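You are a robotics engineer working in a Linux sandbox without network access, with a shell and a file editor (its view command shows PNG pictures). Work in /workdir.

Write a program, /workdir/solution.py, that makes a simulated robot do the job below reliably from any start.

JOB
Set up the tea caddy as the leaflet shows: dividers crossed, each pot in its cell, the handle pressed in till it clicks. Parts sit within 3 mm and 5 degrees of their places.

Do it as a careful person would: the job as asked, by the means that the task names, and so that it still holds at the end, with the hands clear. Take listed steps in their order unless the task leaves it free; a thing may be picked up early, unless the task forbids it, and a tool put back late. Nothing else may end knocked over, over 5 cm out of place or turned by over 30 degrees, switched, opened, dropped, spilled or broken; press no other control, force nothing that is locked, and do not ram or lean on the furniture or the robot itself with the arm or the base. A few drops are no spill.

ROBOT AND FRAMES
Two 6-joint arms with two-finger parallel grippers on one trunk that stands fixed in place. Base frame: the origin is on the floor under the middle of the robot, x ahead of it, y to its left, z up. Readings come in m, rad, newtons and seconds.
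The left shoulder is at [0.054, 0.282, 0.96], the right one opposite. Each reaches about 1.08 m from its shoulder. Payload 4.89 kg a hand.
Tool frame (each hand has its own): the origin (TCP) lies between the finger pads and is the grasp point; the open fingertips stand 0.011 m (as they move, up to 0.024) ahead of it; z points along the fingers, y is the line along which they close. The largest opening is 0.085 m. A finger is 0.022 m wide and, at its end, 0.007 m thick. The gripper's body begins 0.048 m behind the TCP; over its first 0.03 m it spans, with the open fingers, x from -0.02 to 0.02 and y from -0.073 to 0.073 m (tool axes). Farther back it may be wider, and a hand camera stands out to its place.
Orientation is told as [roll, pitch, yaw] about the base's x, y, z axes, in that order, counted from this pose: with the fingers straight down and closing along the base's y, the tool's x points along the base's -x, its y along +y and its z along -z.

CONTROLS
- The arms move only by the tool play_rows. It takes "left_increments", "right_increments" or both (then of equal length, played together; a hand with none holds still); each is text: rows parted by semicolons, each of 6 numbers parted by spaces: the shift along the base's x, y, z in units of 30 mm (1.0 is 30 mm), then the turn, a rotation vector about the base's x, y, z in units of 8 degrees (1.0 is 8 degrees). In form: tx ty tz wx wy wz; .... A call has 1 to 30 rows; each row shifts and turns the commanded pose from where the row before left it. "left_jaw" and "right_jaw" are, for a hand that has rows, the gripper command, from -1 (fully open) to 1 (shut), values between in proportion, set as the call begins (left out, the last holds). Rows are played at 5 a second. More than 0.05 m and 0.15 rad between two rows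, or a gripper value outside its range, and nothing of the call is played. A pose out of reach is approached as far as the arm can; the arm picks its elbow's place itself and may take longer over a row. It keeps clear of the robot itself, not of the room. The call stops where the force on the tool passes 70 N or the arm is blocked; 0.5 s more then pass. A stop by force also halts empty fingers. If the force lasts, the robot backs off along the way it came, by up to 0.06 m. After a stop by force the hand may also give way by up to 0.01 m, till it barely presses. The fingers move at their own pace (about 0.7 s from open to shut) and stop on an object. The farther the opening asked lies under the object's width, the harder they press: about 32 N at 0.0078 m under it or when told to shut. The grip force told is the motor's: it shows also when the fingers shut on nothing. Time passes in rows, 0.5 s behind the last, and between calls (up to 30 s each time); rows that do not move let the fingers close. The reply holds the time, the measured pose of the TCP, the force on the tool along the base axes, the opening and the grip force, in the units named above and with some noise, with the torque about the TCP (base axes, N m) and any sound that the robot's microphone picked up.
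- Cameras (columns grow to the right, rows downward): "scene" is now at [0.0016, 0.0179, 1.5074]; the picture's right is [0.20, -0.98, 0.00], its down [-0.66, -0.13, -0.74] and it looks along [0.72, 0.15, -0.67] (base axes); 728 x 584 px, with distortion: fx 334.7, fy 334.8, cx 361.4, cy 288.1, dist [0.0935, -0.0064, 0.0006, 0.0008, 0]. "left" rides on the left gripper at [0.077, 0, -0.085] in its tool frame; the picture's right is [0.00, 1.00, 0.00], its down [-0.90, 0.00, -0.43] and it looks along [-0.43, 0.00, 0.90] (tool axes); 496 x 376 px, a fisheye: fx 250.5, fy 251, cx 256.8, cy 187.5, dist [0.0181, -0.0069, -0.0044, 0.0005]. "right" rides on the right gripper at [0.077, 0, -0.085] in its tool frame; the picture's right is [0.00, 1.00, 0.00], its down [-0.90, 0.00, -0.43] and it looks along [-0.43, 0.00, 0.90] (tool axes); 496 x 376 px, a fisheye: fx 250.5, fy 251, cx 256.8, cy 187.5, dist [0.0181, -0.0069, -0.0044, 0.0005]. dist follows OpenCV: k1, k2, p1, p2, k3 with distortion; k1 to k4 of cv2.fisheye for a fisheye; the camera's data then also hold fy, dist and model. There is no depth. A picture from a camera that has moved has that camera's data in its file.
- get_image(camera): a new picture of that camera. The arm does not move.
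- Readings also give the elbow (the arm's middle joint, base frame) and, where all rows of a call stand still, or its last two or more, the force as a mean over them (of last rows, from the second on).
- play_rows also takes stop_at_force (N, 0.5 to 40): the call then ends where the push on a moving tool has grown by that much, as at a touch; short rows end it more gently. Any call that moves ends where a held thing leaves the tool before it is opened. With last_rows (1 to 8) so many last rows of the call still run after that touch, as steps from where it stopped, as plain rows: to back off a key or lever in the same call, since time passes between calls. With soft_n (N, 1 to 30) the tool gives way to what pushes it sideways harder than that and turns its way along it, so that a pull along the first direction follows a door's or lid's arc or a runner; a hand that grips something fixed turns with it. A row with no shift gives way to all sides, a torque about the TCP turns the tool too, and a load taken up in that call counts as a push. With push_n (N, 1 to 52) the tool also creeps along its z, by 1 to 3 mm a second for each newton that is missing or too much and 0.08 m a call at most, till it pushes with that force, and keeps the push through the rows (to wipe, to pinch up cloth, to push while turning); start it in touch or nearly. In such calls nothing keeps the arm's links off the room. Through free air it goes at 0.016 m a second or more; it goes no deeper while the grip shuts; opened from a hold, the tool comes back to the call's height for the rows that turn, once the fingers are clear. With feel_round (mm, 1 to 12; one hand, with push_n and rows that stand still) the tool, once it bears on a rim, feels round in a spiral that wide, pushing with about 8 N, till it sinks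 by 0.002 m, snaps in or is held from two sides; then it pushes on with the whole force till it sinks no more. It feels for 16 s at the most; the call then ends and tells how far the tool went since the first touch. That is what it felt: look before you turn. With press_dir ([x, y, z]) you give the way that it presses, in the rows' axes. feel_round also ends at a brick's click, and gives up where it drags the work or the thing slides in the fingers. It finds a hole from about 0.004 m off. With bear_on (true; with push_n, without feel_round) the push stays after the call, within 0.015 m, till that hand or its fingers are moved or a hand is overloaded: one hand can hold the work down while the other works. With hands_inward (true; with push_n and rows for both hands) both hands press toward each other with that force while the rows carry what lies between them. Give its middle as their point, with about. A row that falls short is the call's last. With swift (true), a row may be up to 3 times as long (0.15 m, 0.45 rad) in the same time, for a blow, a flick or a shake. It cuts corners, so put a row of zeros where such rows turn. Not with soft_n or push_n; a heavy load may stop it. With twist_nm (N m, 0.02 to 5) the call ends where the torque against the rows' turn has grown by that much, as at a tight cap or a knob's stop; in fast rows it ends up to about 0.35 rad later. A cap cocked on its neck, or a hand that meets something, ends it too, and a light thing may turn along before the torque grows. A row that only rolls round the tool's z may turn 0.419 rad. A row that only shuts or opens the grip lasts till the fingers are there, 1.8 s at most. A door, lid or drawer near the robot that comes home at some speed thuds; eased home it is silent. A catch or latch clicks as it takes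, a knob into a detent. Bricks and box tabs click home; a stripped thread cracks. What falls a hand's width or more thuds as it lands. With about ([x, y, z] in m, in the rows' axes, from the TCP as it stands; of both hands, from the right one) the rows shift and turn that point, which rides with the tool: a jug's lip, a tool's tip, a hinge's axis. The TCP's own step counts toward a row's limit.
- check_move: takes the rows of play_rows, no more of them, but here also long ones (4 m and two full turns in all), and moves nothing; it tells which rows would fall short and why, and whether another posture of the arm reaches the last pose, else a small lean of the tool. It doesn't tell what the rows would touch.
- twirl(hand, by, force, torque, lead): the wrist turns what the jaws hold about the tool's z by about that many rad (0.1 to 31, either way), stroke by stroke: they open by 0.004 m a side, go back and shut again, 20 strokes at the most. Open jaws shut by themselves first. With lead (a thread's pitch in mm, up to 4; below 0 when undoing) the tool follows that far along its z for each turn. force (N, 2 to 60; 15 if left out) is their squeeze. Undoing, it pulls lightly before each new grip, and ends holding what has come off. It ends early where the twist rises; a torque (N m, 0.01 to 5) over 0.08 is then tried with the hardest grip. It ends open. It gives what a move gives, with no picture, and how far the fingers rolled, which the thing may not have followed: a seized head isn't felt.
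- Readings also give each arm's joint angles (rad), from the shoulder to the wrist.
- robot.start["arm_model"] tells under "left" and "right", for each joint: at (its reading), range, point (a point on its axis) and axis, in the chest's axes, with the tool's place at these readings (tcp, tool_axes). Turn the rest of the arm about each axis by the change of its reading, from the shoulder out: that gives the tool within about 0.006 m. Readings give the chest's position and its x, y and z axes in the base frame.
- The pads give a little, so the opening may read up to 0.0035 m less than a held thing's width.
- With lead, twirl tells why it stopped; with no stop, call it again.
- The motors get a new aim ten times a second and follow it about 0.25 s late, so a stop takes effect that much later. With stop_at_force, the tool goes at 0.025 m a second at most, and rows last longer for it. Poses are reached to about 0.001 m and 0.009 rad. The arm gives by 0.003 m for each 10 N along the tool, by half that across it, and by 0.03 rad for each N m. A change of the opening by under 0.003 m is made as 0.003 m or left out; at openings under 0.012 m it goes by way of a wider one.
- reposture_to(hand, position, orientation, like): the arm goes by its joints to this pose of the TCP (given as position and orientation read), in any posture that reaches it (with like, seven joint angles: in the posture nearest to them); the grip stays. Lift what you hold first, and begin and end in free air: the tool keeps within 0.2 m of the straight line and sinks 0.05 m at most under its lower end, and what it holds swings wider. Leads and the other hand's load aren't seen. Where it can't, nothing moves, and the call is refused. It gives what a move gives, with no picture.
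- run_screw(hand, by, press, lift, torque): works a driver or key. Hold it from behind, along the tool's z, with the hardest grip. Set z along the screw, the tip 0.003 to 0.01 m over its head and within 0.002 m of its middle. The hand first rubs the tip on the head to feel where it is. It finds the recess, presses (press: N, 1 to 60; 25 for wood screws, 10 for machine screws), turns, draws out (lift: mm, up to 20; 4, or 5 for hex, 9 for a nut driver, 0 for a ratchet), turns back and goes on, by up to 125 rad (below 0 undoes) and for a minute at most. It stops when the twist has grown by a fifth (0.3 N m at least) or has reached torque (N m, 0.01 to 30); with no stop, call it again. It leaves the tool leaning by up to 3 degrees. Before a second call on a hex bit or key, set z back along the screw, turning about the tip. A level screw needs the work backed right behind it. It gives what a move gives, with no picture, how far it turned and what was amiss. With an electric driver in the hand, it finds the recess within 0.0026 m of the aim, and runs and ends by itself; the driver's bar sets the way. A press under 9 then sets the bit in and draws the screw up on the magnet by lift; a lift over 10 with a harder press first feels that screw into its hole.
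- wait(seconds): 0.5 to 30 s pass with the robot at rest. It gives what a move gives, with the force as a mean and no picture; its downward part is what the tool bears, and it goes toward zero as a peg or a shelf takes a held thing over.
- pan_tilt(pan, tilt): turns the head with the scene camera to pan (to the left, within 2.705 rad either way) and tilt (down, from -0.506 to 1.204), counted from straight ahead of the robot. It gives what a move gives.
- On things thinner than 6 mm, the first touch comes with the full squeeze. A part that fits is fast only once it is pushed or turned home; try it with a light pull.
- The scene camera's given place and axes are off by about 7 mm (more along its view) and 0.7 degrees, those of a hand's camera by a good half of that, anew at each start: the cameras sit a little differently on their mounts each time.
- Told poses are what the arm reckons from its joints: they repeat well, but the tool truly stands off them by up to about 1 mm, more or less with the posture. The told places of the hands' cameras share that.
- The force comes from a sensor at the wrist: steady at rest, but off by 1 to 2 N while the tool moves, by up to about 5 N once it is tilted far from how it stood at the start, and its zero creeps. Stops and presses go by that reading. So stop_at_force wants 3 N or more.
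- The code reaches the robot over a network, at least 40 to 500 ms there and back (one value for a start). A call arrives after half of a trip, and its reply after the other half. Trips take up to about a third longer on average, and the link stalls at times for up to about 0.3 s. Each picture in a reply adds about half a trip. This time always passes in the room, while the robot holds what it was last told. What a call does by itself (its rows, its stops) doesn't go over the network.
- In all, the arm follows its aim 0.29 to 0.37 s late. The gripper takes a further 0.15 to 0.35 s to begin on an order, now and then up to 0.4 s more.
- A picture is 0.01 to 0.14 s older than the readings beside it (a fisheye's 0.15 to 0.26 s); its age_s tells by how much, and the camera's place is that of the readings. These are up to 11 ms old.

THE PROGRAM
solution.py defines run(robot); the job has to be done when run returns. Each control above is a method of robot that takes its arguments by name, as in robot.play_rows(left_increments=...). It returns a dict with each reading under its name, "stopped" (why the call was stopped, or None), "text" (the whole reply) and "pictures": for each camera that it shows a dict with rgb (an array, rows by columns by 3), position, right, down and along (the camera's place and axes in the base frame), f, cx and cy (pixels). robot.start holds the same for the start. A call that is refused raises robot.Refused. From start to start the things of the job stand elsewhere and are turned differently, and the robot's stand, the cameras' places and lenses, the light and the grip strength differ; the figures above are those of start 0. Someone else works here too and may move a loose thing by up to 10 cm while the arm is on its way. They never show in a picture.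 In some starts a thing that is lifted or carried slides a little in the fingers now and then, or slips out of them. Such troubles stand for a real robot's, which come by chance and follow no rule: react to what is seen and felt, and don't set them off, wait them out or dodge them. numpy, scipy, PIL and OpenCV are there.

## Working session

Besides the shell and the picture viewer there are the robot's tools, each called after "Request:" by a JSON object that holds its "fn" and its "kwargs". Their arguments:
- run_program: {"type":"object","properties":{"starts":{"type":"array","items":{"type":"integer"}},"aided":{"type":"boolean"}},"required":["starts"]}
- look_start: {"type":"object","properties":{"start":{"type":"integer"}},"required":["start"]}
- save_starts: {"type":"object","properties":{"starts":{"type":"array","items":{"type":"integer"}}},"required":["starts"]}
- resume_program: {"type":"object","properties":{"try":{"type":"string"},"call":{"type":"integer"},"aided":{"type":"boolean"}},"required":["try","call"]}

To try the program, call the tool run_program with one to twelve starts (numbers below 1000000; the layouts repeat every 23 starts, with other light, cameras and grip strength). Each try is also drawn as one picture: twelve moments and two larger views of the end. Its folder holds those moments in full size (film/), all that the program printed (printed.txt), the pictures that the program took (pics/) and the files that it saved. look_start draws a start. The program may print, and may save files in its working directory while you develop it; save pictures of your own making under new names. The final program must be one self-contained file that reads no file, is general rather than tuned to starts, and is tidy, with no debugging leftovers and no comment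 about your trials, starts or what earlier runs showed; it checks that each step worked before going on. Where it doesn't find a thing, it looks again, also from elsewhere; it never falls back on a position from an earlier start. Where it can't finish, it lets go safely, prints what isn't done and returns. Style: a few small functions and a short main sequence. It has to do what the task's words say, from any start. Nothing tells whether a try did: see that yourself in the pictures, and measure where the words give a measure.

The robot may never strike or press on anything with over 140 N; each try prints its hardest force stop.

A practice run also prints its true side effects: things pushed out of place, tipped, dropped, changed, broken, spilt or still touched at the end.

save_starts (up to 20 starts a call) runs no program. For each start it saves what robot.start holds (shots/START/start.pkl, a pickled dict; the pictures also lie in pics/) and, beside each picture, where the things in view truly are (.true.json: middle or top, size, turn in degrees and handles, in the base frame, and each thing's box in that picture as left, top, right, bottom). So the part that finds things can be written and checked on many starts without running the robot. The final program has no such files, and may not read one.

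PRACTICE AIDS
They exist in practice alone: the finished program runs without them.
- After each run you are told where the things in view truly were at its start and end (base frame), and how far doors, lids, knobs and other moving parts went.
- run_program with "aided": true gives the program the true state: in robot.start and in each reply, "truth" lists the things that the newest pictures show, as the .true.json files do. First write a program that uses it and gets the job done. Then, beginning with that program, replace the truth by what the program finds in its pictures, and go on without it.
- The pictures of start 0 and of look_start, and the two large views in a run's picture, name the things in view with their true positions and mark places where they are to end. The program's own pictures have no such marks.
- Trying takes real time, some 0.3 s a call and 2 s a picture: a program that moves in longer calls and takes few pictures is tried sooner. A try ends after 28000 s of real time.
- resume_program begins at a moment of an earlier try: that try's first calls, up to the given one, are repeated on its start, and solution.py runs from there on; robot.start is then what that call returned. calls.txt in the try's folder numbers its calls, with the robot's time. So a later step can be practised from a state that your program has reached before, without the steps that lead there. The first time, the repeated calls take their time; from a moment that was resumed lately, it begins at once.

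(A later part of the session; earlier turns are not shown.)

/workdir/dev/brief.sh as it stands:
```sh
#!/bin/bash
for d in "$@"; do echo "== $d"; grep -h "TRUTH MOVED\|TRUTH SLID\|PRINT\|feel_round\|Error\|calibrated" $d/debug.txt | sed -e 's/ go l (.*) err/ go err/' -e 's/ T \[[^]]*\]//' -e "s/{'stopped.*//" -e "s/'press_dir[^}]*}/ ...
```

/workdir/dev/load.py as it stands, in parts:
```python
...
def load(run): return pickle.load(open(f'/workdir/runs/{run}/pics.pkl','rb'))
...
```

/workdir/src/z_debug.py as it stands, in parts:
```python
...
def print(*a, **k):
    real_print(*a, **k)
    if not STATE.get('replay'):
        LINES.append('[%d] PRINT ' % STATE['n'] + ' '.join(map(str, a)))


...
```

Request:
{"fn": "run_program", "kwargs": {"starts": [2,5,7,8,10,11,12,14], "aided": true}}

```text
start 2: the program ran to its end; ended at 358 s after 166 calls; force stops 0; side effects: none; picture: runs/016_start2/film.png
truly, at the start (base frame, m): tea caddy middle [0.761, 0.149, 0.766], turned -90.0 degrees; short divider middle [0.755, 0.368, 0.769], turned 0.0 degrees; short divider middle [0.755, 0.333, 0.769], turned 0.0 degrees; long divider middle [0.755, 0.403, 0.769], turned 0.0 degrees; tea pot middle [0.884, -0.125, 0.777], turned 69.0 degrees; sugar pot middle [0.642, 0.226, 0.777], turned 26.0 degrees; cardamom pot middle [0.609, 0.107, 0.777], turned 119.0 degrees; ginger pot middle [0.612, -0.092, 0.777], turned 86.0 degrees; coffee pot middle [0.929, 0.122, 0.777], turned -159.0 degrees; milk powder pot middle [0.711, -0.014, 0.777], turned -79.0 degrees; caddy handle middle [0.755, 0.443, 0.804], turned 0.0 degrees; chai carton middle [0.655, -0.205, 0.751], turned -86.0 degrees; divider rack middle [0.755, 0.392, 0.75], turned -90.0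 degrees; cocoa carton middle [0.733, -0.201, 0.75], turned -95.0 degrees; toffee carton middle [0.811, -0.205, 0.75], turned -87.0 degrees; green mailer left inner wall middle [0.732, -0.299, 0.741], turned to -0.0 degrees (shut 90.0, open 0.0)
truly, at the end (base frame, m): tea caddy middle [0.76, 0.149, 0.766], turned -90.0 degrees; short divider middle [0.76, 0.119, 0.771], turned 0.0 degrees; short divider middle [0.76, 0.178, 0.771], turned 0.0 degrees; long divider middle [0.76, 0.149, 0.771], turned -90.0 degrees; tea pot middle [0.789, 0.208, 0.787], turned 72.0 degrees; sugar pot middle [0.79, 0.149, 0.787], turned -17.0 degrees; cardamom pot middle [0.79, 0.089, 0.787], turned 116.0 degrees; ginger pot middle [0.731, 0.207, 0.787], turned 68.0 degrees; coffee pot middle [0.731, 0.148, 0.787], turned 166.0 degrees; milk powder pot middle [0.731, 0.089, 0.787], turned -71.0 degrees; caddy handle middle [0.76, 0.149, 0.814], turned -90.0 degrees; divider rack middle [0.755, 0.392, 0.75], turned -90.0 degrees; chai carton middle [0.655, -0.205, 0.751], turned -86.0 degrees; green mailer left front ear middle [0.653, -0.373, 0.741], turned to -0.0 degrees (shut 90.0, open 0.0)
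truly, parts that move: green mailer left inner wall turns from 90 (shut) to 0 (open) degrees: -0 at the start, -0 to -0 on the way, -0 at the end; green mailer left front ear turns from 90 (shut) to 0 (open) degrees: -0 at the start, -0 to -0 on the way, -0 at the end; green mailer left wall top turns from 90 (shut) to 0 (open) degrees: -0 at the start, -0 to -0 on the way, -0 at the end

start 5: the program ran to its end; ended at 380 s after 172 calls; force stops 0; side effects: none; picture: runs/016_start5/film.png
truly, at the start (base frame, m): tea caddy middle [0.743, 0.092, 0.766], turned -3.0 degrees; short divider middle [0.807, 0.291, 0.769], turned 10.0 degrees; short divider middle [0.813, 0.257, 0.769], turned 10.0 degrees; long divider middle [0.801, 0.326, 0.769], turned 10.0 degrees; tea pot middle [0.704, -0.057, 0.777], turned -78.0 degrees; sugar pot middle [0.895, -0.036, 0.777], turned -21.0 degrees; cardamom pot middle [0.662, -0.137, 0.777], turned 148.0 degrees; ginger pot middle [0.915, 0.147, 0.777], turned 155.0 degrees; coffee pot middle [0.794, -0.043, 0.777], turned 70.0 degrees; milk powder pot middle [0.763, -0.173, 0.777], turned 82.0 degrees; caddy handle middle [0.794, 0.365, 0.804], turned 10.0 degrees; chai carton middle [0.655, -0.255, 0.751], turned -86.0 degrees; cocoa carton middle [0.733, -0.251, 0.75], turned -95.0 degrees; divider rack middle [0.803, 0.315, 0.75], turned -80.0 degrees; green mailer left inner wall middle [0.732, -0.349, 0.741], turned to -0.0 degrees (shut 90.0, open 0.0); green mailer left front ear middle [0.653, -0.423, 0.741], turned to -0.0 degrees (shut 90.0, open 0.0)
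truly, at the end (base frame, m): tea caddy middle [0.743, 0.092, 0.766], turned -3.0 degrees; short divider middle [0.772, 0.09, 0.771], turned -93.0 degrees; short divider middle [0.713, 0.093, 0.771], turned -93.0 degrees; long divider middle [0.743, 0.092, 0.771], turned -2.0 degrees; tea pot middle [0.686, 0.123, 0.787], turned -70.0 degrees; sugar pot middle [0.746, 0.121, 0.787], turned -25.0 degrees; cardamom pot middle [0.804, 0.118, 0.787], turned 164.0 degrees; ginger pot middle [0.683, 0.065, 0.787], turned 113.0 degrees; coffee pot middle [0.742, 0.062, 0.787], turned 45.0 degrees; milk powder pot middle [0.801, 0.059, 0.787], turned 64.0 degrees; caddy handle middle [0.743, 0.092, 0.814], turned -2.0 degrees; green mailer left front ear middle [0.653, -0.423, 0.741], turned to -0.0 degrees (shut 90.0, open 0.0); chai carton middle [0.655, -0.255, 0.751], turned -86.0 degrees; green mailer front wall middle [0.652, -0.53, 0.741], turned to 0.0 degrees (shut 90.0, open 0.0)
truly, parts that move: green mailer left inner wall turns from 90 (shut) to 0 (open) degrees: -0 at the start, -0 to -0 on the way, -0 at the end; green mailer left front ear turns from 90 (shut) to 0 (open) degrees: -0 at the start, -0 to -0 on the way, -0 at the end; green mailer front wall turns from 90 (shut) to 0 (open) degrees: 0 at the start, 0 to 0 on the way, 0 at the end

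start 7: the program ran to its end; ended at 430 s after 183 calls; force stops 0; side effects: none; picture: runs/016_start7/film.png
truly, at the start (base frame, m): tea caddy middle [0.83, 0.137, 0.766], turned -173.0 degrees; short divider middle [0.788, 0.316, 0.769], turned -4.0 degrees; short divider middle [0.785, 0.282, 0.769], turned -4.0 degrees; long divider middle [0.79, 0.351, 0.769], turned -4.0 degrees; tea pot middle [0.935, -0.152, 0.777], turned 14.0 degrees; sugar pot middle [0.672, -0.154, 0.777], turned 11.0 degrees; cardamom pot middle [0.702, -0.007, 0.777], turned 164.0 degrees; ginger pot middle [0.616, -0.07, 0.777], turned -80.0 degrees; coffee pot middle [0.814, -0.141, 0.777], turned 83.0 degrees; milk powder pot middle [0.627, 0.131, 0.777], turned -97.0 degrees; caddy handle middle [0.793, 0.391, 0.804], turned -4.0 degrees; divider rack middle [0.79, 0.34, 0.75], turned -94.0 degrees; chai carton middle [0.655, -0.255, 0.751], turned -86.0 degrees; cocoa carton middle [0.733, -0.251, 0.75], turned -95.0 degrees; green mailer left inner wall middle [0.732, -0.349, 0.741], turned to -0.0 degrees (shut 90.0, open 0.0); toffee carton middle [0.811, -0.255, 0.75], turned -87.0 degrees
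truly, at the end (base frame, m): tea caddy middle [0.83, 0.137, 0.766], turned -173.0 degrees; short divider middle [0.801, 0.134, 0.771], turned -83.0 degrees; short divider middle [0.86, 0.142, 0.771], turned -83.0 degrees; long divider middle [0.83, 0.138, 0.771], turned 7.0 degrees; tea pot middle [0.893, 0.116, 0.787], turned 60.0 degrees; sugar pot middle [0.835, 0.108, 0.787], turned 42.0 degrees; cardamom pot middle [0.776, 0.1, 0.787], turned 175.0 degrees; ginger pot middle [0.886, 0.174, 0.787], turned -83.0 degrees; coffee pot middle [0.825, 0.167, 0.787], turned 86.0 degrees; milk powder pot middle [0.769, 0.159, 0.787], turned -123.0 degrees; caddy handle middle [0.83, 0.137, 0.814], turned 7.0 degrees; green mailer left front ear middle [0.653, -0.423, 0.741], turned to -0.0 degrees (shut 90.0, open 0.0); green mailer front wall middle [0.652, -0.53, 0.741], turned to 0.0 degrees (shut 90.0, open 0.0); chai carton middle [0.655, -0.255, 0.751], turned -86.0 degrees
truly, parts that move: green mailer left inner wall turns from 90 (shut) to 0 (open) degrees: -0 at the start, -0 to -0 on the way, -0 at the end; green mailer left front ear turns from 90 (shut) to 0 (open) degrees: -0 at the start, -0 to -0 on the way, -0 at the end; green mailer front wall turns from 90 (shut) to 0 (open) degrees: 0 at the start, 0 to 0 on the way, 0 at the end; green mailer left wall top turns from 90 (shut) to 0 (open) degrees: -0 at the start, -0 to -0 on the way, -0 at the end
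Trying again: the handle slipped out.

start 8: the program ran to its end; ended at 374 s after 167 calls; force stops 0; side effects: none; picture: runs/016_start8/film.png
truly, at the start (base frame, m): tea caddy middle [0.82, 0.146, 0.766], turned 119.0 degrees; short divider middle [0.731, 0.356, 0.769], turned -6.0 degrees; short divider middle [0.727, 0.321, 0.769], turned -6.0 degrees; long divider middle [0.734, 0.391, 0.769], turned -6.0 degrees; tea pot middle [0.818, -0.1, 0.777], turned 163.0 degrees; sugar pot middle [0.623, 0.012, 0.777], turned 77.0 degrees; cardamom pot middle [0.645, -0.118, 0.777], turned -147.0 degrees; ginger pot middle [0.716, -0.033, 0.777], turned 61.0 degrees; coffee pot middle [0.927, -0.088, 0.777], turned 32.0 degrees; milk powder pot middle [0.635, 0.217, 0.777], turned 126.0 degrees; caddy handle middle [0.738, 0.431, 0.804], turned -6.0 degrees; divider rack middle [0.733, 0.38, 0.75], turned -96.0 degrees; chai carton middle [0.655, -0.205, 0.751], turned -86.0 degrees; cocoa carton middle [0.733, -0.201, 0.75], turned -95.0 degrees; green mailer left inner wall middle [0.732, -0.299, 0.741], turned to -0.0 degrees (shut 90.0, open 0.0); toffee carton middle [0.811, -0.205, 0.75], turned -87.0 degrees
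truly, at the end (base frame, m): tea caddy middle [0.82, 0.146, 0.766], turned 119.0 degrees; short divider middle [0.806, 0.172, 0.771], turned 29.0 degrees; short divider middle [0.835, 0.12, 0.771], turned 29.0 degrees; long divider middle [0.82, 0.146, 0.771], turned -61.0 degrees; tea pot middle [0.822, 0.08, 0.787], turned 175.0 degrees; sugar pot middle [0.796, 0.131, 0.787], turned 85.0 degrees; cardamom pot middle [0.767, 0.183, 0.787], turned -120.0 degrees; ginger pot middle [0.875, 0.109, 0.787], turned 71.0 degrees; coffee pot middle [0.846, 0.16, 0.787], turned 127.0 degrees; milk powder pot middle [0.818, 0.211, 0.787], turned 137.0 degrees; caddy handle middle [0.82, 0.146, 0.814], turned -61.0 degrees; green mailer left front ear middle [0.653, -0.373, 0.741], turned to -0.0 degrees (shut 90.0, open 0.0); divider rack middle [0.733, 0.38, 0.75], turned -96.0 degrees; chai carton middle [0.655, -0.205, 0.751], turned -86.0 degrees; green mailer front wall middle [0.652, -0.48, 0.741], turned to 0.0 degrees (shut 90.0, open 0.0)
truly, parts that move: green mailer left inner wall turns from 90 (shut) to 0 (open) degrees: -0 at the start, -0 to -0 on the way, -0 at the end; green mailer left front ear turns from 90 (shut) to 0 (open) degrees: -0 at the start, -0 to -0 on the way, -0 at the end; green mailer front wall turns from 90 (shut) to 0 (open) degrees: 0 at the start, 0 to 0 on the way, 0 at the end; green mailer left wall top turns from 90 (shut) to 0 (open) degrees: -0 at the start, -0 to -0 on the way, -0 at the end

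start 10: the program ran to its end; ended at 434 s after 171 calls; force stops 0; side effects: none; picture: runs/016_start10/film.png
truly, at the start (base frame, m): tea caddy middle [0.714, 0.093, 0.766], turned -1.0 degrees; short divider middle [0.788, 0.228, 0.769], turned -2.0 degrees; short divider middle [0.787, 0.193, 0.769], turned -2.0 degrees; long divider middle [0.79, 0.263, 0.769], turned -2.0 degrees; tea pot middle [0.815, -0.176, 0.777], turned -75.0 degrees; sugar pot middle [0.902, -0.005, 0.777], turned -43.0 degrees; cardamom pot middle [0.912, -0.135, 0.777], turned -123.0 degrees; ginger pot middle [0.597, -0.045, 0.777], turned 93.0 degrees; coffee pot middle [0.758, -0.092, 0.777], turned -180.0 degrees; milk powder pot middle [0.889, 0.118, 0.777], turned 87.0 degrees; caddy handle middle [0.791, 0.303, 0.804], turned -2.0 degrees; divider rack middle [0.789, 0.252, 0.75], turned -92.0 degrees; chai carton middle [0.655, -0.255, 0.751], turned -86.0 degrees; cocoa carton middle [0.733, -0.251, 0.75], turned -95.0 degrees; green mailer left front ear middle [0.653, -0.423, 0.741], turned to -0.0 degrees (shut 90.0, open 0.0); green mailer left inner wall middle [0.732, -0.349, 0.741], turned to -0.0 degrees (shut 90.0, open 0.0)
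truly, at the end (base frame, m): tea caddy middle [0.714, 0.092, 0.766], turned -1.0 degrees; short divider middle [0.744, 0.091, 0.771], turned -91.0 degrees; short divider middle [0.685, 0.092, 0.771], turned -91.0 degrees; long divider middle [0.715, 0.092, 0.771], turned -1.0 degrees; tea pot middle [0.656, 0.122, 0.787], turned -59.0 degrees; sugar pot middle [0.716, 0.122, 0.787], turned -14.0 degrees; cardamom pot middle [0.772, 0.12, 0.787], turned -73.0 degrees; ginger pot middle [0.655, 0.063, 0.787], turned 75.0 degrees; coffee pot middle [0.714, 0.061, 0.787], turned 164.0 degrees; milk powder pot middle [0.773, 0.06, 0.787], turned 75.0 degrees; caddy handle middle [0.714, 0.092, 0.814], turned -1.0 degrees; green mailer left front ear middle [0.653, -0.423, 0.741], turned to -0.0 degrees (shut 90.0, open 0.0); chai carton middle [0.655, -0.255, 0.751], turned -86.0 degrees; green mailer front wall middle [0.652, -0.53, 0.741], turned to 0.0 degrees (shut 90.0, open 0.0); green mailer left wall top middle [0.732, -0.38, 0.741], turned to -0.0 degrees (shut 90.0, open 0.0); green mailer left outer wall middle [0.732, -0.413, 0.741], turned to -0.0 degrees (shut 90.0, open 0.0)
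truly, parts that move: green mailer left front ear turns from 90 (shut) to 0 (open) degrees: -0 at the start, -0 to -0 on the way, -0 at the end; green mailer left inner wall turns from 90 (shut) to 0 (open) degrees: -0 at the start, -0 to -0 on the way, -0 at the end; green mailer front wall turns from 90 (shut) to 0 (open) degrees: 0 at the start, 0 to 0 on the way, 0 at the end; green mailer left wall top turns from 90 (shut) to 0 (open) degrees: -0 at the start, -0 to -0 on the way, -0 at the end; green mailer left outer wall turns from 90 (shut) to 0 (open) degrees: -0 at the start, -0 to -0 on the way, -0 at the end

start 11: the program ran to its end; ended at 425 s after 184 calls; force stops 0; side effects: none; picture: runs/016_start11/film.png
truly, at the start (base frame, m): tea caddy middle [0.774, 0.169, 0.766], turned -176.0 degrees; short divider middle [0.859, 0.347, 0.769], turned 20.0 degrees; short divider middle [0.871, 0.314, 0.769], turned 20.0 degrees; long divider middle [0.846, 0.38, 0.769], turned 20.0 degrees; tea pot middle [0.93, 0.044, 0.777], turned -79.0 degrees; sugar pot middle [0.618, -0.051, 0.777], turned -127.0 degrees; cardamom pot middle [0.735, -0.117, 0.777], turned 83.0 degrees; ginger pot middle [0.722, 0.007, 0.777], turned 21.0 degrees; coffee pot middle [0.815, 0.009, 0.777], turned 9.0 degrees; milk powder pot middle [0.617, 0.055, 0.777], turned 74.0 degrees; caddy handle middle [0.833, 0.417, 0.804], turned 20.0 degrees; chai carton middle [0.655, -0.205, 0.751], turned -86.0 degrees; cocoa carton middle [0.733, -0.201, 0.75], turned -95.0 degrees; toffee carton middle [0.811, -0.205, 0.75], turned -87.0 degrees; green mailer left inner wall middle [0.732, -0.299, 0.741], turned to -0.0 degrees (shut 90.0, open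 0.0); green mailer left wall top middle [0.732, -0.33, 0.741], turned to -0.0 degrees (shut 90.0, open 0.0)
truly, at the end (base frame, m): tea caddy middle [0.774, 0.169, 0.766], turned -176.0 degrees; short divider middle [0.745, 0.167, 0.771], turned -86.0 degrees; short divider middle [0.804, 0.172, 0.771], turned -86.0 degrees; long divider middle [0.774, 0.169, 0.771], turned 4.0 degrees; tea pot middle [0.921, 0.121, 0.765], turned 2.0 degrees; sugar pot middle [0.777, 0.139, 0.787], turned -106.0 degrees; cardamom pot middle [0.718, 0.135, 0.787], turned 96.0 degrees; ginger pot middle [0.833, 0.202, 0.787], turned 32.0 degrees; coffee pot middle [0.774, 0.198, 0.787], turned -7.0 degrees; milk powder pot middle [0.714, 0.194, 0.787], turned 59.0 degrees; caddy handle middle [0.774, 0.169, 0.814], turned 4.0 degrees; green mailer left front ear middle [0.653, -0.373, 0.741], turned to -0.0 degrees (shut 90.0, open 0.0); chai carton middle [0.655, -0.205, 0.751], turned -86.0 degrees; green mailer front wall middle [0.652, -0.48, 0.741], turned to 0.0 degrees (shut 90.0, open 0.0); green mailer left wall top middle [0.732, -0.33, 0.741], turned to -0.0 degrees (shut 90.0, open 0.0); green mailer left outer wall middle [0.732, -0.363, 0.741], turned to -0.0 degrees (shut 90.0, open 0.0)
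truly, parts that move: green mailer left inner wall turns from 90 (shut) to 0 (open) degrees: -0 at the start, -0 to -0 on the way, -0 at the end; green mailer left wall top turns from 90 (shut) to 0 (open) degrees: -0 at the start, -0 to -0 on the way, -0 at the end; green mailer left front ear turns from 90 (shut) to 0 (open) degrees: -0 at the start, -0 to -0 on the way, -0 at the end; green mailer front wall turns from 90 (shut) to 0 (open) degrees: 0 at the start, 0 to 0 on the way, 0 at the end; green mailer left outer wall turns from 90 (shut) to 0 (open) degrees: -0 at the start, -0 to -0 on the way, -0 at the end
Trying again: the tea pot slipped out.
STUCK the tea pot was not found

start 12: the program ran to its end; ended at 404 s after 173 calls; force stops 0; side effects: none; picture: runs/016_start12/film.png
truly, at the start (base frame, m): tea caddy middle [0.829, 0.086, 0.766], turned -96.0 degrees; short divider middle [0.858, 0.302, 0.769], turned -21.0 degrees; short divider middle [0.845, 0.269, 0.769], turned -21.0 degrees; long divider middle [0.87, 0.334, 0.769], turned -21.0 degrees; tea pot middle [0.829, -0.145, 0.777], turned -90.0 degrees; sugar pot middle [0.933, -0.094, 0.777], turned 53.0 degrees; cardamom pot middle [0.742, -0.168, 0.777], turned 176.0 degrees; ginger pot middle [0.679, 0.069, 0.777], turned 129.0 degrees; coffee pot middle [0.658, -0.131, 0.777], turned 106.0 degrees; milk powder pot middle [0.969, 0.042, 0.777], turned -177.0 degrees; caddy handle middle [0.885, 0.372, 0.804], turned -21.0 degrees; chai carton middle [0.705, -0.255, 0.751], turned -86.0 degrees; cocoa carton middle [0.783, -0.251, 0.75], turned -95.0 degrees; green mailer left front ear middle [0.703, -0.423, 0.741], turned to -0.0 degrees (shut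 90.0, open 0.0)
truly, at the end (base frame, m): tea caddy middle [0.829, 0.086, 0.766], turned -96.0 degrees; short divider middle [0.825, 0.057, 0.771], turned -6.0 degrees; short divider middle [0.845, 0.236, 0.747], turned -21.0 degrees; long divider middle [0.829, 0.086, 0.771], turned -96.0 degrees; tea pot middle [0.866, 0.141, 0.787], turned -92.0 degrees; sugar pot middle [0.858, 0.083, 0.787], turned 47.0 degrees; cardamom pot middle [0.852, 0.024, 0.787], turned -175.0 degrees; ginger pot middle [0.806, 0.147, 0.787], turned 97.0 degrees; coffee pot middle [0.801, 0.089, 0.787], turned 79.0 degrees; milk powder pot middle [0.793, 0.031, 0.787], turned 179.0 degrees; caddy handle middle [0.829, 0.086, 0.814], turned -96.0 degrees; green mailer left front ear middle [0.703, -0.423, 0.741], turned to -0.0 degrees (shut 90.0, open 0.0)
truly, parts that move: green mailer left front ear turns from 90 (shut) to 0 (open) degrees: -0 at the start, -0 to -0 on the way, -0 at the end; green mailer left inner wall turns from 90 (shut) to 0 (open) degrees: -0 at the start, -0 to -0 on the way, -0 at the end; green mailer left wall top turns from 90 (shut) to 0 (open) degrees: -0 at the start, -0 to -0 on the way, -0 at the end
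Trying again: the first short divider slipped out.
STUCK no way was found to move the first short divider

start 14: the program ran to its end; ended at 405 s after 181 calls; force stops 0; side effects: none; picture: runs/016_start14/film.png
truly, at the start (base frame, m): tea caddy middle [0.724, 0.129, 0.766], turned 137.0 degrees; short divider middle [0.776, 0.357, 0.769], turned 5.0 degrees; short divider middle [0.779, 0.322, 0.769], turned 5.0 degrees; long divider middle [0.772, 0.392, 0.769], turned 5.0 degrees; tea pot middle [0.801, -0.097, 0.777], turned -31.0 degrees; sugar pot middle [0.917, 0.224, 0.777], turned 100.0 degrees; cardamom pot middle [0.651, -0.078, 0.777], turned 43.0 degrees; ginger pot middle [0.998, -0.134, 0.777], turned -14.0 degrees; coffee pot middle [0.93, 0.116, 0.777], turned 77.0 degrees; milk powder pot middle [0.906, 0.009, 0.777], turned -120.0 degrees; caddy handle middle [0.768, 0.432, 0.804], turned 5.0 degrees; chai carton middle [0.655, -0.205, 0.751], turned -86.0 degrees; cocoa carton middle [0.733, -0.201, 0.75], turned -95.0 degrees; green mailer left inner wall middle [0.732, -0.299, 0.741], turned to -0.0 degrees (shut 90.0, open 0.0); green mailer left front ear middle [0.653, -0.373, 0.741], turned to -0.0 degrees (shut 90.0, open 0.0); toffee carton middle [0.811, -0.205, 0.75], turned -87.0 degrees
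truly, at the end (base frame, m): tea caddy middle [0.724, 0.129, 0.766], turned 137.0 degrees; short divider middle [0.702, 0.149, 0.771], turned 47.0 degrees; short divider middle [0.745, 0.109, 0.771], turned 47.0 degrees; long divider middle [0.723, 0.13, 0.771], turned -43.0 degrees; tea pot middle [0.746, 0.067, 0.787], turned -25.0 degrees; sugar pot middle [0.705, 0.107, 0.787], turned 91.0 degrees; cardamom pot middle [0.662, 0.148, 0.787], turned 67.0 degrees; ginger pot middle [0.998, -0.134, 0.777], turned -14.0 degrees; coffee pot middle [0.745, 0.15, 0.787], turned 93.0 degrees; milk powder pot middle [0.702, 0.191, 0.787], turned -84.0 degrees; caddy handle middle [0.724, 0.129, 0.814], turned -43.0 degrees; green mailer left front ear middle [0.653, -0.373, 0.741], turned to -0.0 degrees (shut 90.0, open 0.0); chai carton middle [0.655, -0.205, 0.751], turned -86.0 degrees; green mailer front wall middle [0.652, -0.48, 0.741], turned to 0.0 degrees (shut 90.0, open 0.0); green mailer left wall top middle [0.732, -0.33, 0.741], turned to -0.0 degrees (shut 90.0, open 0.0); green mailer left outer wall middle [0.732, -0.363, 0.741], turned to -0.0 degrees (shut 90.0, open 0.0)
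truly, parts that move: green mailer left inner wall turns from 90 (shut) to 0 (open) degrees: -0 at the start, -0 to -0 on the way, -0 at the end; green mailer left front ear turns from 90 (shut) to 0 (open) degrees: -0 at the start, -0 to -0 on the way, -0 at the end; green mailer front wall turns from 90 (shut) to 0 (open) degrees: 0 at the start, 0 to 0 on the way, 0 at the end; green mailer left wall top turns from 90 (shut) to 0 (open) degrees: -0 at the start, -0 to -0 on the way, -0 at the end; green mailer left outer wall turns from 90 (shut) to 0 (open) degrees: -0 at the start, -0 to -0 on the way, -0 at the end
STUCK the caddy could not be measured
```

```bash
cd /workdir; N=7 W=135 dev/brief.sh runs/016_start{2,5,7,8,10,11,12,14} | grep -v "calibrated left"
```

```text
== runs/016_start2
[66 149.0s cpu23]   go err [ -0.6   0.2 -20.5] [-8. -2.  1.] F [0.1, -0.8, 1.3] w 4.9 41.2 {'push_n': 6, 'feel_round': 2,  stopped in r
lowered: 0.4 -0.0 -0.2 19.4 -1.1 0.4 1.0 -0.2 0.6 0.8 1.7 0.6 -0.8
weak: 9:ginger_pot_r0.02=0.00
[166 357.6s cpu32] rss
== runs/016_start5
lowered: 0.6 -0.4 0.6 0.2 1.5 1.9 1.7 0.6 0.6 0.8 0.9 -0.9
weak: 9:rack_r0.02=0.33 49:rack_r0.02=0.48 49:rack_r0.13=0.48 49:rack_r0.02=0.48 94:sugar_pot=0.46 119:milk_powder_pot=0.49
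[172 379.7s cpu31] rss
== runs/016_start7
[48] PRINT Trying again: the handle slipped out.
lowered: 0.5 0.1 -1.0 -0.0 0.3 2.4 -0.2 1.0 -0.2 1.8 0.4 -0.8
weak: 9:sugar_pot_r0.02=0.00 9:ginger_pot_r0.02=0.00 53:handle_r0.02=0.36 106:sugar_pot=0.43 106:sugar_pot=0.49 145:coffee_pot=0.41
[183 430.1s cpu34] rss
== runs/016_start8
[57 132.4s cpu20]     TRUTH SLID long divider [ 1.  -0.5 21. ] -> [ 0.3 -0.4 24.6] tilt 0
lowered: 0.7 0.1 -1.8 3.6 3.7 -0.2 1.8 -0.5 1.1 0.9 0.7 -1.3 -2.7
weak: 7:cardamom_pot_r0.02=0.00 101:tea_pot=0.48 143:ginger_pot=0.42
[167 373.5s cpu32] rss
== runs/016_start10
[70 185.6s cpu23]   go err [  0.1  -1.  -20.6] [ 4. -0.  4.] F [-0.5, 0.6, 1.7] w 4.8 33.0 {'push_n': 6, 'feel_round': 2,  stopped in r
lowered: 0.3 0.3 -0.7 20.5 -0.1 -0.1 1.5 0.1 0.5 0.6 1.2 0.2 -1.6
weak: 81:cardamom_pot=0.45 95:sugar_pot=0.45 108:tea_pot=0.45
[171 434.1s cpu33] rss
== runs/016_start11
[18 56.5s cpu16]     TRUTH SLID short divider1 [ 0.8 -0.2 22. ] -> [ 0.7  0.6 24.4] tilt 0
[63 161.3s cpu22]     TRUTH SLID long divider [-0.2 -0.4 19.9] -> [ 0.5 -0.1 25.2] tilt 0
[107] PRINT Trying again: the tea pot slipped out.
[108 260.7s cpu27]     TRUTH MOVED tea pot [922. 125. 767.] 63.0 -> [921. 121. 765.] 2.0 tilt 90
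[125] PRINT STUCK the tea pot was not found
lowered: 2.4 -0.2 -0.5 4.6 4.5 0.2 1.9 0.7 0.6 2.0 0.5 -0.9
weak: 9:sugar_pot_r0.02=0.00 52:rack_r0.02=0.49 52:rack_r0.13=0.49 52:rack_r0.02=0.49 94:sugar_pot=0.37 112:tea_pot_r0.02=0.00 112:tea_pot_r0.13=0.22
[184 425.1s cpu37] rss
== runs/016_start12
[16] PRINT Trying again: the first short divider slipped out.
[29] PRINT STUCK no way was found to move the first short divider
[66 159.8s cpu30]     TRUTH SLID long divider [ 0.7 -0.5 20.4] -> [ 0.9 -0.2 22.8] tilt 0
[108 255.3s cpu34]     TRUTH SLID tea pot [ 8.1 -0.2 45.8] -> [10.5 -0.5 49.5] tilt 0
lowered: -0.3 -1.3 1.3 0.9 0.8 3.1 2.9 0.0 1.5 0.8 1.4 -0.4
weak: 3:caddy_r0.02=0.42 3:caddy_r0.13=0.42 3:caddy_r0.02=0.42 5:caddy_r0.02=0.47 5:caddy_r0.13=0.47 5:caddy_r0.02=0.47 9:coffee_pot_r0.02=0.17
[173 403.8s cpu40] rss
== runs/016_start14
[118 259.1s cpu28]     TRUTH SLID milk powder pot [ 7.9 -0.6 46.5] -> [10.8 -0.3 51.7] tilt 1
[146 321.6s cpu33] calibrated right (0.7 3.7 -12.3 | 0.16 0.00 -0.12) caddy (724.2 128.9 740.0 | -0.00 -0.00 136.77) [0.45 0.56 0.75]
[154 341.7s cpu36] calibrated right (-0.1 3.5 -12.3 | 0.13 0.21 -0.13) caddy (724.0 128.9 740.0 | -0.00 -0.00 136.84) [0.45 0.66 0.64 0
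[162 362.7s cpu39] calibrated right (0.0 3.4 -12.3 | 0.08 0.21 0.11) caddy (724.0 129.0 740.0 | -0.00 -0.00 136.64) [0.44 0.58 0.7 ]
[162] PRINT STUCK the caddy could not be measured
[170 384.4s cpu40]     TRUTH SLID caddy handle [ 2.9 -0.3 55.4] -> [ 1.5  0.2 66.6] tilt 0
[172 386.8s cpu40]     TRUTH SLID caddy handle [ 1.5  0.2 66.6] -> [ 2.1 -0.1 67.4] tilt 3
lowered: 0.3 0.2 -1.9 0.6 2.3 2.3 1.2 2.2 1.0 -1.4 -3.1
weak: 9:ginger_pot_r0.02=0.00 79:cardamom_pot=0.46 106:tea_pot=0.49 119:milk_powder_pot=0.36 132:coffee_pot=0.49 142:caddy_r0.02=0.35 142:caddy_r0.13=0.35
[181 405.1s cpu41] rss
```

```bash
cd /workdir; f(){ echo "== $1"; awk -v a=$2 -v b=$3 '{n=substr($1,2)+0; if(n>=a&&n<=b) print}' runs/016_start$1/debug.txt | sed -E -e 's/ T \[[^]]*\]//; s/ cpu[0-9]+//; s/err \[[^]]*\] \[[^]]*\]//; s/\{.stopped.*//; s/\{.left_jaw[^}]*\}//' | cut -c1-170; }; f 7 46 54; f 11 105 109;  f 12 14 19; f 14 166 181; grep rss runs/016*/debug.txt | awk '{printf $NF" "}'
```

```text
== 7
[46 120.6s]   go l (793.6 392.1 860.0 | 0.07 0.00 -3.91)  F [0.1, -0.3, 0.6] w 36.0 0.1 {'stop_at_force': 5}  
[47 123.2s]   go l (793.6 392.1 860.0 | 0.07 0.00 -3.91)  F [0.1, -0.6, 0.6] w 18.0 32.7   
[47 123.2s] gripped handle w 18.0
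[48 125.2s]     TRUTH LEFT caddy handle [794. 392. 804.] -4.0 tilt 0
[48 125.2s]   go l (785.5 280.5 938.3 | 0.00 0.00 -3.92)  F [0.1, 0.3, -0.6] w 0.0 26.5  stopped in row 6 (left hand): the held thing left the tool; the commanded pose is
[48] PRINT Trying again: the handle slipped out.
[49 126.8s]   go l (791.6 364.4 937.6 | 0.23 0.00 -3.84)  F [-0.3, -0.3, -0.2] w 0.0 26.6   
[51 129.7s]   go l (791.5 364.2 937.9 | 0.15 0.00 -3.88)  F [-0.1, 0.1, 0.1] w 36.0 0.1   
[52 131.3s]   go l (791.5 364.1 938.0 | 0.13 0.00 -3.89)  F [-0.1, -0.2, 0.1] w 36.0 0.1   
[53 131.3s]   match handle r0.02 0.36 (790.4 366.4 740.0 | -0.00 -0.00 0.15) d [-1.4  2.1  0. ]
[53 131.3s]   match handle r0.13 0.71 (793.4 393.4 740.1 | -0.00 0.00 -3.90) d [ 1.6 29.1  0.1]
[54 134.9s]   go l (763.5 394.5 960.0 | 0.00 0.00 -2.08)  F [0.1, -0.4, -0.1] w 85.1 0.0   
== 11
[105 254.8s]   go l (922.1 47.1 823.2 | -0.19 -19.92 -22.24)  F [1.5, -0.1, 0.3] w 58.4 0.0 {'stop_at_force': 5}  
[106 257.3s]   go l (922.1 47.1 823.2 | -0.19 -19.92 -22.24)  F [1.5, 0.1, 0.3] w 37.2 40.8   
[106 257.3s] gripped tea pot w 37.2
[107 259.1s]     TRUTH LEFT tea pot [922. 125. 767.] 63.0 tilt 102
[107 259.1s]   go l (827.9 145.7 920.8 | 0.00 -20.00 -10.98)  F [1.8, 0.4, -1.4] w 0.0 24.4  stopped in row 6 (left hand): the held thing left the tool; the commanded pos
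[107] PRINT Trying again: the tea pot slipped out.
[108 260.7s]     TRUTH MOVED tea pot [922. 125. 767.] 63.0 -> [921. 121. 765.] 2.0 tilt 90
[108 260.7s]   go l (921.8 47.0 906.9 | -0.29 -19.88 -22.12)  F [1.8, 0.4, -0.8] w 0.0 31.1   
== 12
[14 47.3s]   go l (845.9 267.8 790.3 | 0.07 -0.07 -20.93)  F [-0.2, 0.1, -0.1] w 18.0 0.0 {'stop_at_force': 5}  
[15 49.8s]   go l (845.9 267.8 790.3 | 0.07 -0.07 -20.93)  F [-0.2, -0.4, 0.0] w 4.8 33.5   
[15 49.8s] gripped first short divider w 4.8
[16 52.5s]     TRUTH LEFT short divider1 [845. 236. 747.] -21.0 tilt 101
[16 52.5s]   go l (832.5 114.9 868.1 | 0.00 0.00 -6.01)  F [-0.1, -0.4, 0.0] w 0.0 29.1  stopped in row 8 (left hand): the held thing left the tool; the commanded pose is
[16] PRINT Trying again: the first short divider slipped out.
[17 54.1s]   go l (837.2 168.7 867.9 | -0.11 -0.11 -11.17)  F [0.5, 0.5, 0.2] w 0.0 28.5   
[19 56.9s]   go l (837.2 169.0 868.0 | -0.15 -0.19 -11.14)  F [0.1, 0.0, 0.1] w 18.0 0.0   
== 14
[166 373.7s]   go l (781.3 321.0 901.1 | 0.00 0.00 5.58)  F [0.0, 0.0, -0.3] w 35.5 0.1   
[167 375.2s]   go l (781.3 321.0 901.1 | 0.00 0.00 5.58)  F [-0.1, -0.1, 0.1] w 35.5 0.2   
[168 378.4s]   go l (781.4 320.7 859.2 | 0.07 -0.07 5.45)  F [0.1, -0.1, 0.1] w 35.5 0.2 {'stop_at_force': 5}  
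[169 380.8s]   go l (781.4 320.7 859.2 | 0.07 -0.07 5.45)  F [0.0, -0.2, -0.2] w 18.1 36.3   
[169 380.8s] gripped handle w 18.1
[170 384.4s]     TRUTH SLID caddy handle [ 2.9 -0.3 55.4] -> [ 1.5  0.2 66.6] tilt 0
[170 384.4s]   go l (724.3 128.8 952.2 | 0.00 0.00 -43.36)  F [0.1, 0.4, -1.0] w 18.1 35.8   
[171 384.4s]   match rack r0.02 0.80 (773.9 383.3 740.1 | 0.00 0.00 5.50) d [0.  1.  1.3]
[171 384.4s]   match caddy r0.02 0.73 (724.2 130.2 739.8 | -0.00 -0.00 136.54) d [ 0.2  1.2 -0.2]
[171 384.4s]   refine handle 0.34 (723.6 129.1 839.0 | -0.44 0.12 -43.13) local (0.4 -0.3 112.6 | 0.04 -0.00 0.04)
[171 384.4s]   refine handle 0.61 (725.9 127.3 830.6 | -0.49 -2.49 -43.27) local (2.9 -0.8 121.0 | 0.10 2.61 0.21)
[172 386.8s]     TRUTH SLID caddy handle [ 1.5  0.2 66.6] -> [ 2.1 -0.1 67.4] tilt 3
[172 386.8s]   go l (725.7 127.6 922.8 | 0.10 2.61 -43.25)  F [-0.2, 0.0, -0.4] w 18.1 35.6   
[173 386.8s]   match caddy r0.02 0.73 (724.2 129.9 740.0 | -0.00 0.00 136.53) d [ 0.1 -0.3  0.2]
[173 386.8s]   refine handle 0.73 (724.5 131.7 802.2 | 0.03 0.20 -43.16) local (2.9 -1.6 121.0 | 0.20 2.61 -0.22)
[173 386.8s]   refine handle 0.77 (720.3 135.0 797.4 | 0.11 2.83 -43.43) local (2.4 -0.9 126.1 | 0.12 -0.03 0.05)
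[174 388.9s]   go l (725.4 127.6 918.1 | 0.12 -0.03 -43.41)  F [0.3, -0.3, -0.9] w 18.1 35.7   
[175 393.8s]   go l (725.3 127.7 877.6 | 0.04 -0.01 -43.46)  F [-0.2, -0.3, 0.3] w 18.1 35.9 {'stop_at_force': 4} stopped in row 21 (left hand): the force on the tool cha
[175 393.8s] lowered to -1.4 mm over its seat
[176 395.7s]   go l (725.4 127.4 853.6 | -0.11 0.11 -43.49)  F [-1.6, -0.5, 0.2] w 18.1 35.9 {'stop_at_force': 25} stopped in row 6 (left hand): the force on the tool cha
[176 395.7s] lowered to -3.1 mm over its seat
[177 397.7s]     TRUTH LEFT caddy handle [724. 129. 814.] -43.0 tilt 0
[177 397.7s]   go l (725.0 127.7 880.5 | 0.23 -0.11 -43.49)  F [0.2, -0.6, -0.2] w 31.9 0.1   
[178 399.9s]   go l (725.0 127.7 901.5 | 0.23 -0.11 -43.49)  F [0.3, -0.2, -0.3] w 31.9 0.1   
[179 399.9s]   match caddy r0.02 0.71 (724.2 129.8 739.7 | -0.00 -0.00 136.56) d [ 0.  -0.1 -0.3]
[179 399.9s]   refine handle 0.74 (725.3 127.2 755.7 | -0.57 -1.70 -43.41) local (-2.6 1.2 16.0 | -0.57 -1.70 -179.96)
[180 403.7s]   go l (411.7 291.1 1043.0 | 0.00 0.00 0.72)  F [-0.2, -0.5, -0.6] w 31.9 0.1   
[181 405.1s]   go r (424.8 -335.1 996.9 | 0.00 0.00 -7.75)  F [-0.2, 0.5, 0.2] w 85.1 0.0   
[181 405.1s] rss 219
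219 229 219 219 219 218 219 207 
```

```bash
cd /workdir/dev; python - <<'E'
import pickle,glob
for f in sorted(glob.glob('/workdir/runs/01[56]_*/log.pkl')):
    log=pickle.load(open(f,'rb')); o=[]
    for i,(n,k,r) in enumerate(log['calls'],1):
        if r.get('heard') or k.get('stop_at_force',0)>20: o.append((i,k.get('stop_at_force'),r.get('heard'),round(r['left_position'][2]*1e3,1),r['left_ft_force'][2]))
    print(f.split('/')[3],o)
print(r.keys())
log=pickle.load(open('/workdir/runs/016_start11/log.pkl','rb')); print([t for t in log['calls'][107][2]['truth'] if t['name']=='tea pot'])
E
```

```text
015_start0 [(164, 25, 'snap', 865.9, 0.3)]
015_start1 [(174, 25, 'snap', 868.3, 0.2)]
015_start4 [(172, 25, 'snap', 869.0, 0.5)]
015_start6 [(173, 25, 'snap', 869.0, 0.5)]
016_start10 [(166, 25, 'snap', 870.1, 1.6)]
016_start11 [(179, 25, 'snap', 869.2, 0.2)]
016_start12 [(168, 25, 'snap', 869.2, 0.3)]
016_start14 [(176, 25, 'snap', 880.5, 0.2)]
016_start2 [(161, 25, 'snap', 869.8, 0.8)]
016_start5 [(167, 25, 'snap', 869.4, 0.2)]
016_start7 [(178, 25, 'snap', 868.9, 0.6)]
016_start8 [(162, 25, 'snap', 869.7, 1.2)]
dict_keys(['stopped', 'text', 'time_s', 'left_position', 'left_orientation', 'left_ft_force', 'left_mean force', 'left_wrist_torque', 'left_width', 'left_grasp_force', 'left_joint angles', 'left_elbow', 'right_position', 'right_orientation', 'right_ft_force', 'right_mean force', 'right_wrist_torque', 'right_width', 'right_grasp_force', 'right_joint angles', 'right_elbow', "right joints allow a turn about the tool's z of", 'chest position', 'chest axes', 'head pan, tilt', 'truth', 'pictures'])
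[{'name': 'tea pot', 'centre': [0.921, 0.121, 0.765], 'size': [0.05, 0.05, 0.074], 'yaw': 2.0, 'tilt': 90, 'foot_top_z': [0.738, 0.792]}]
```

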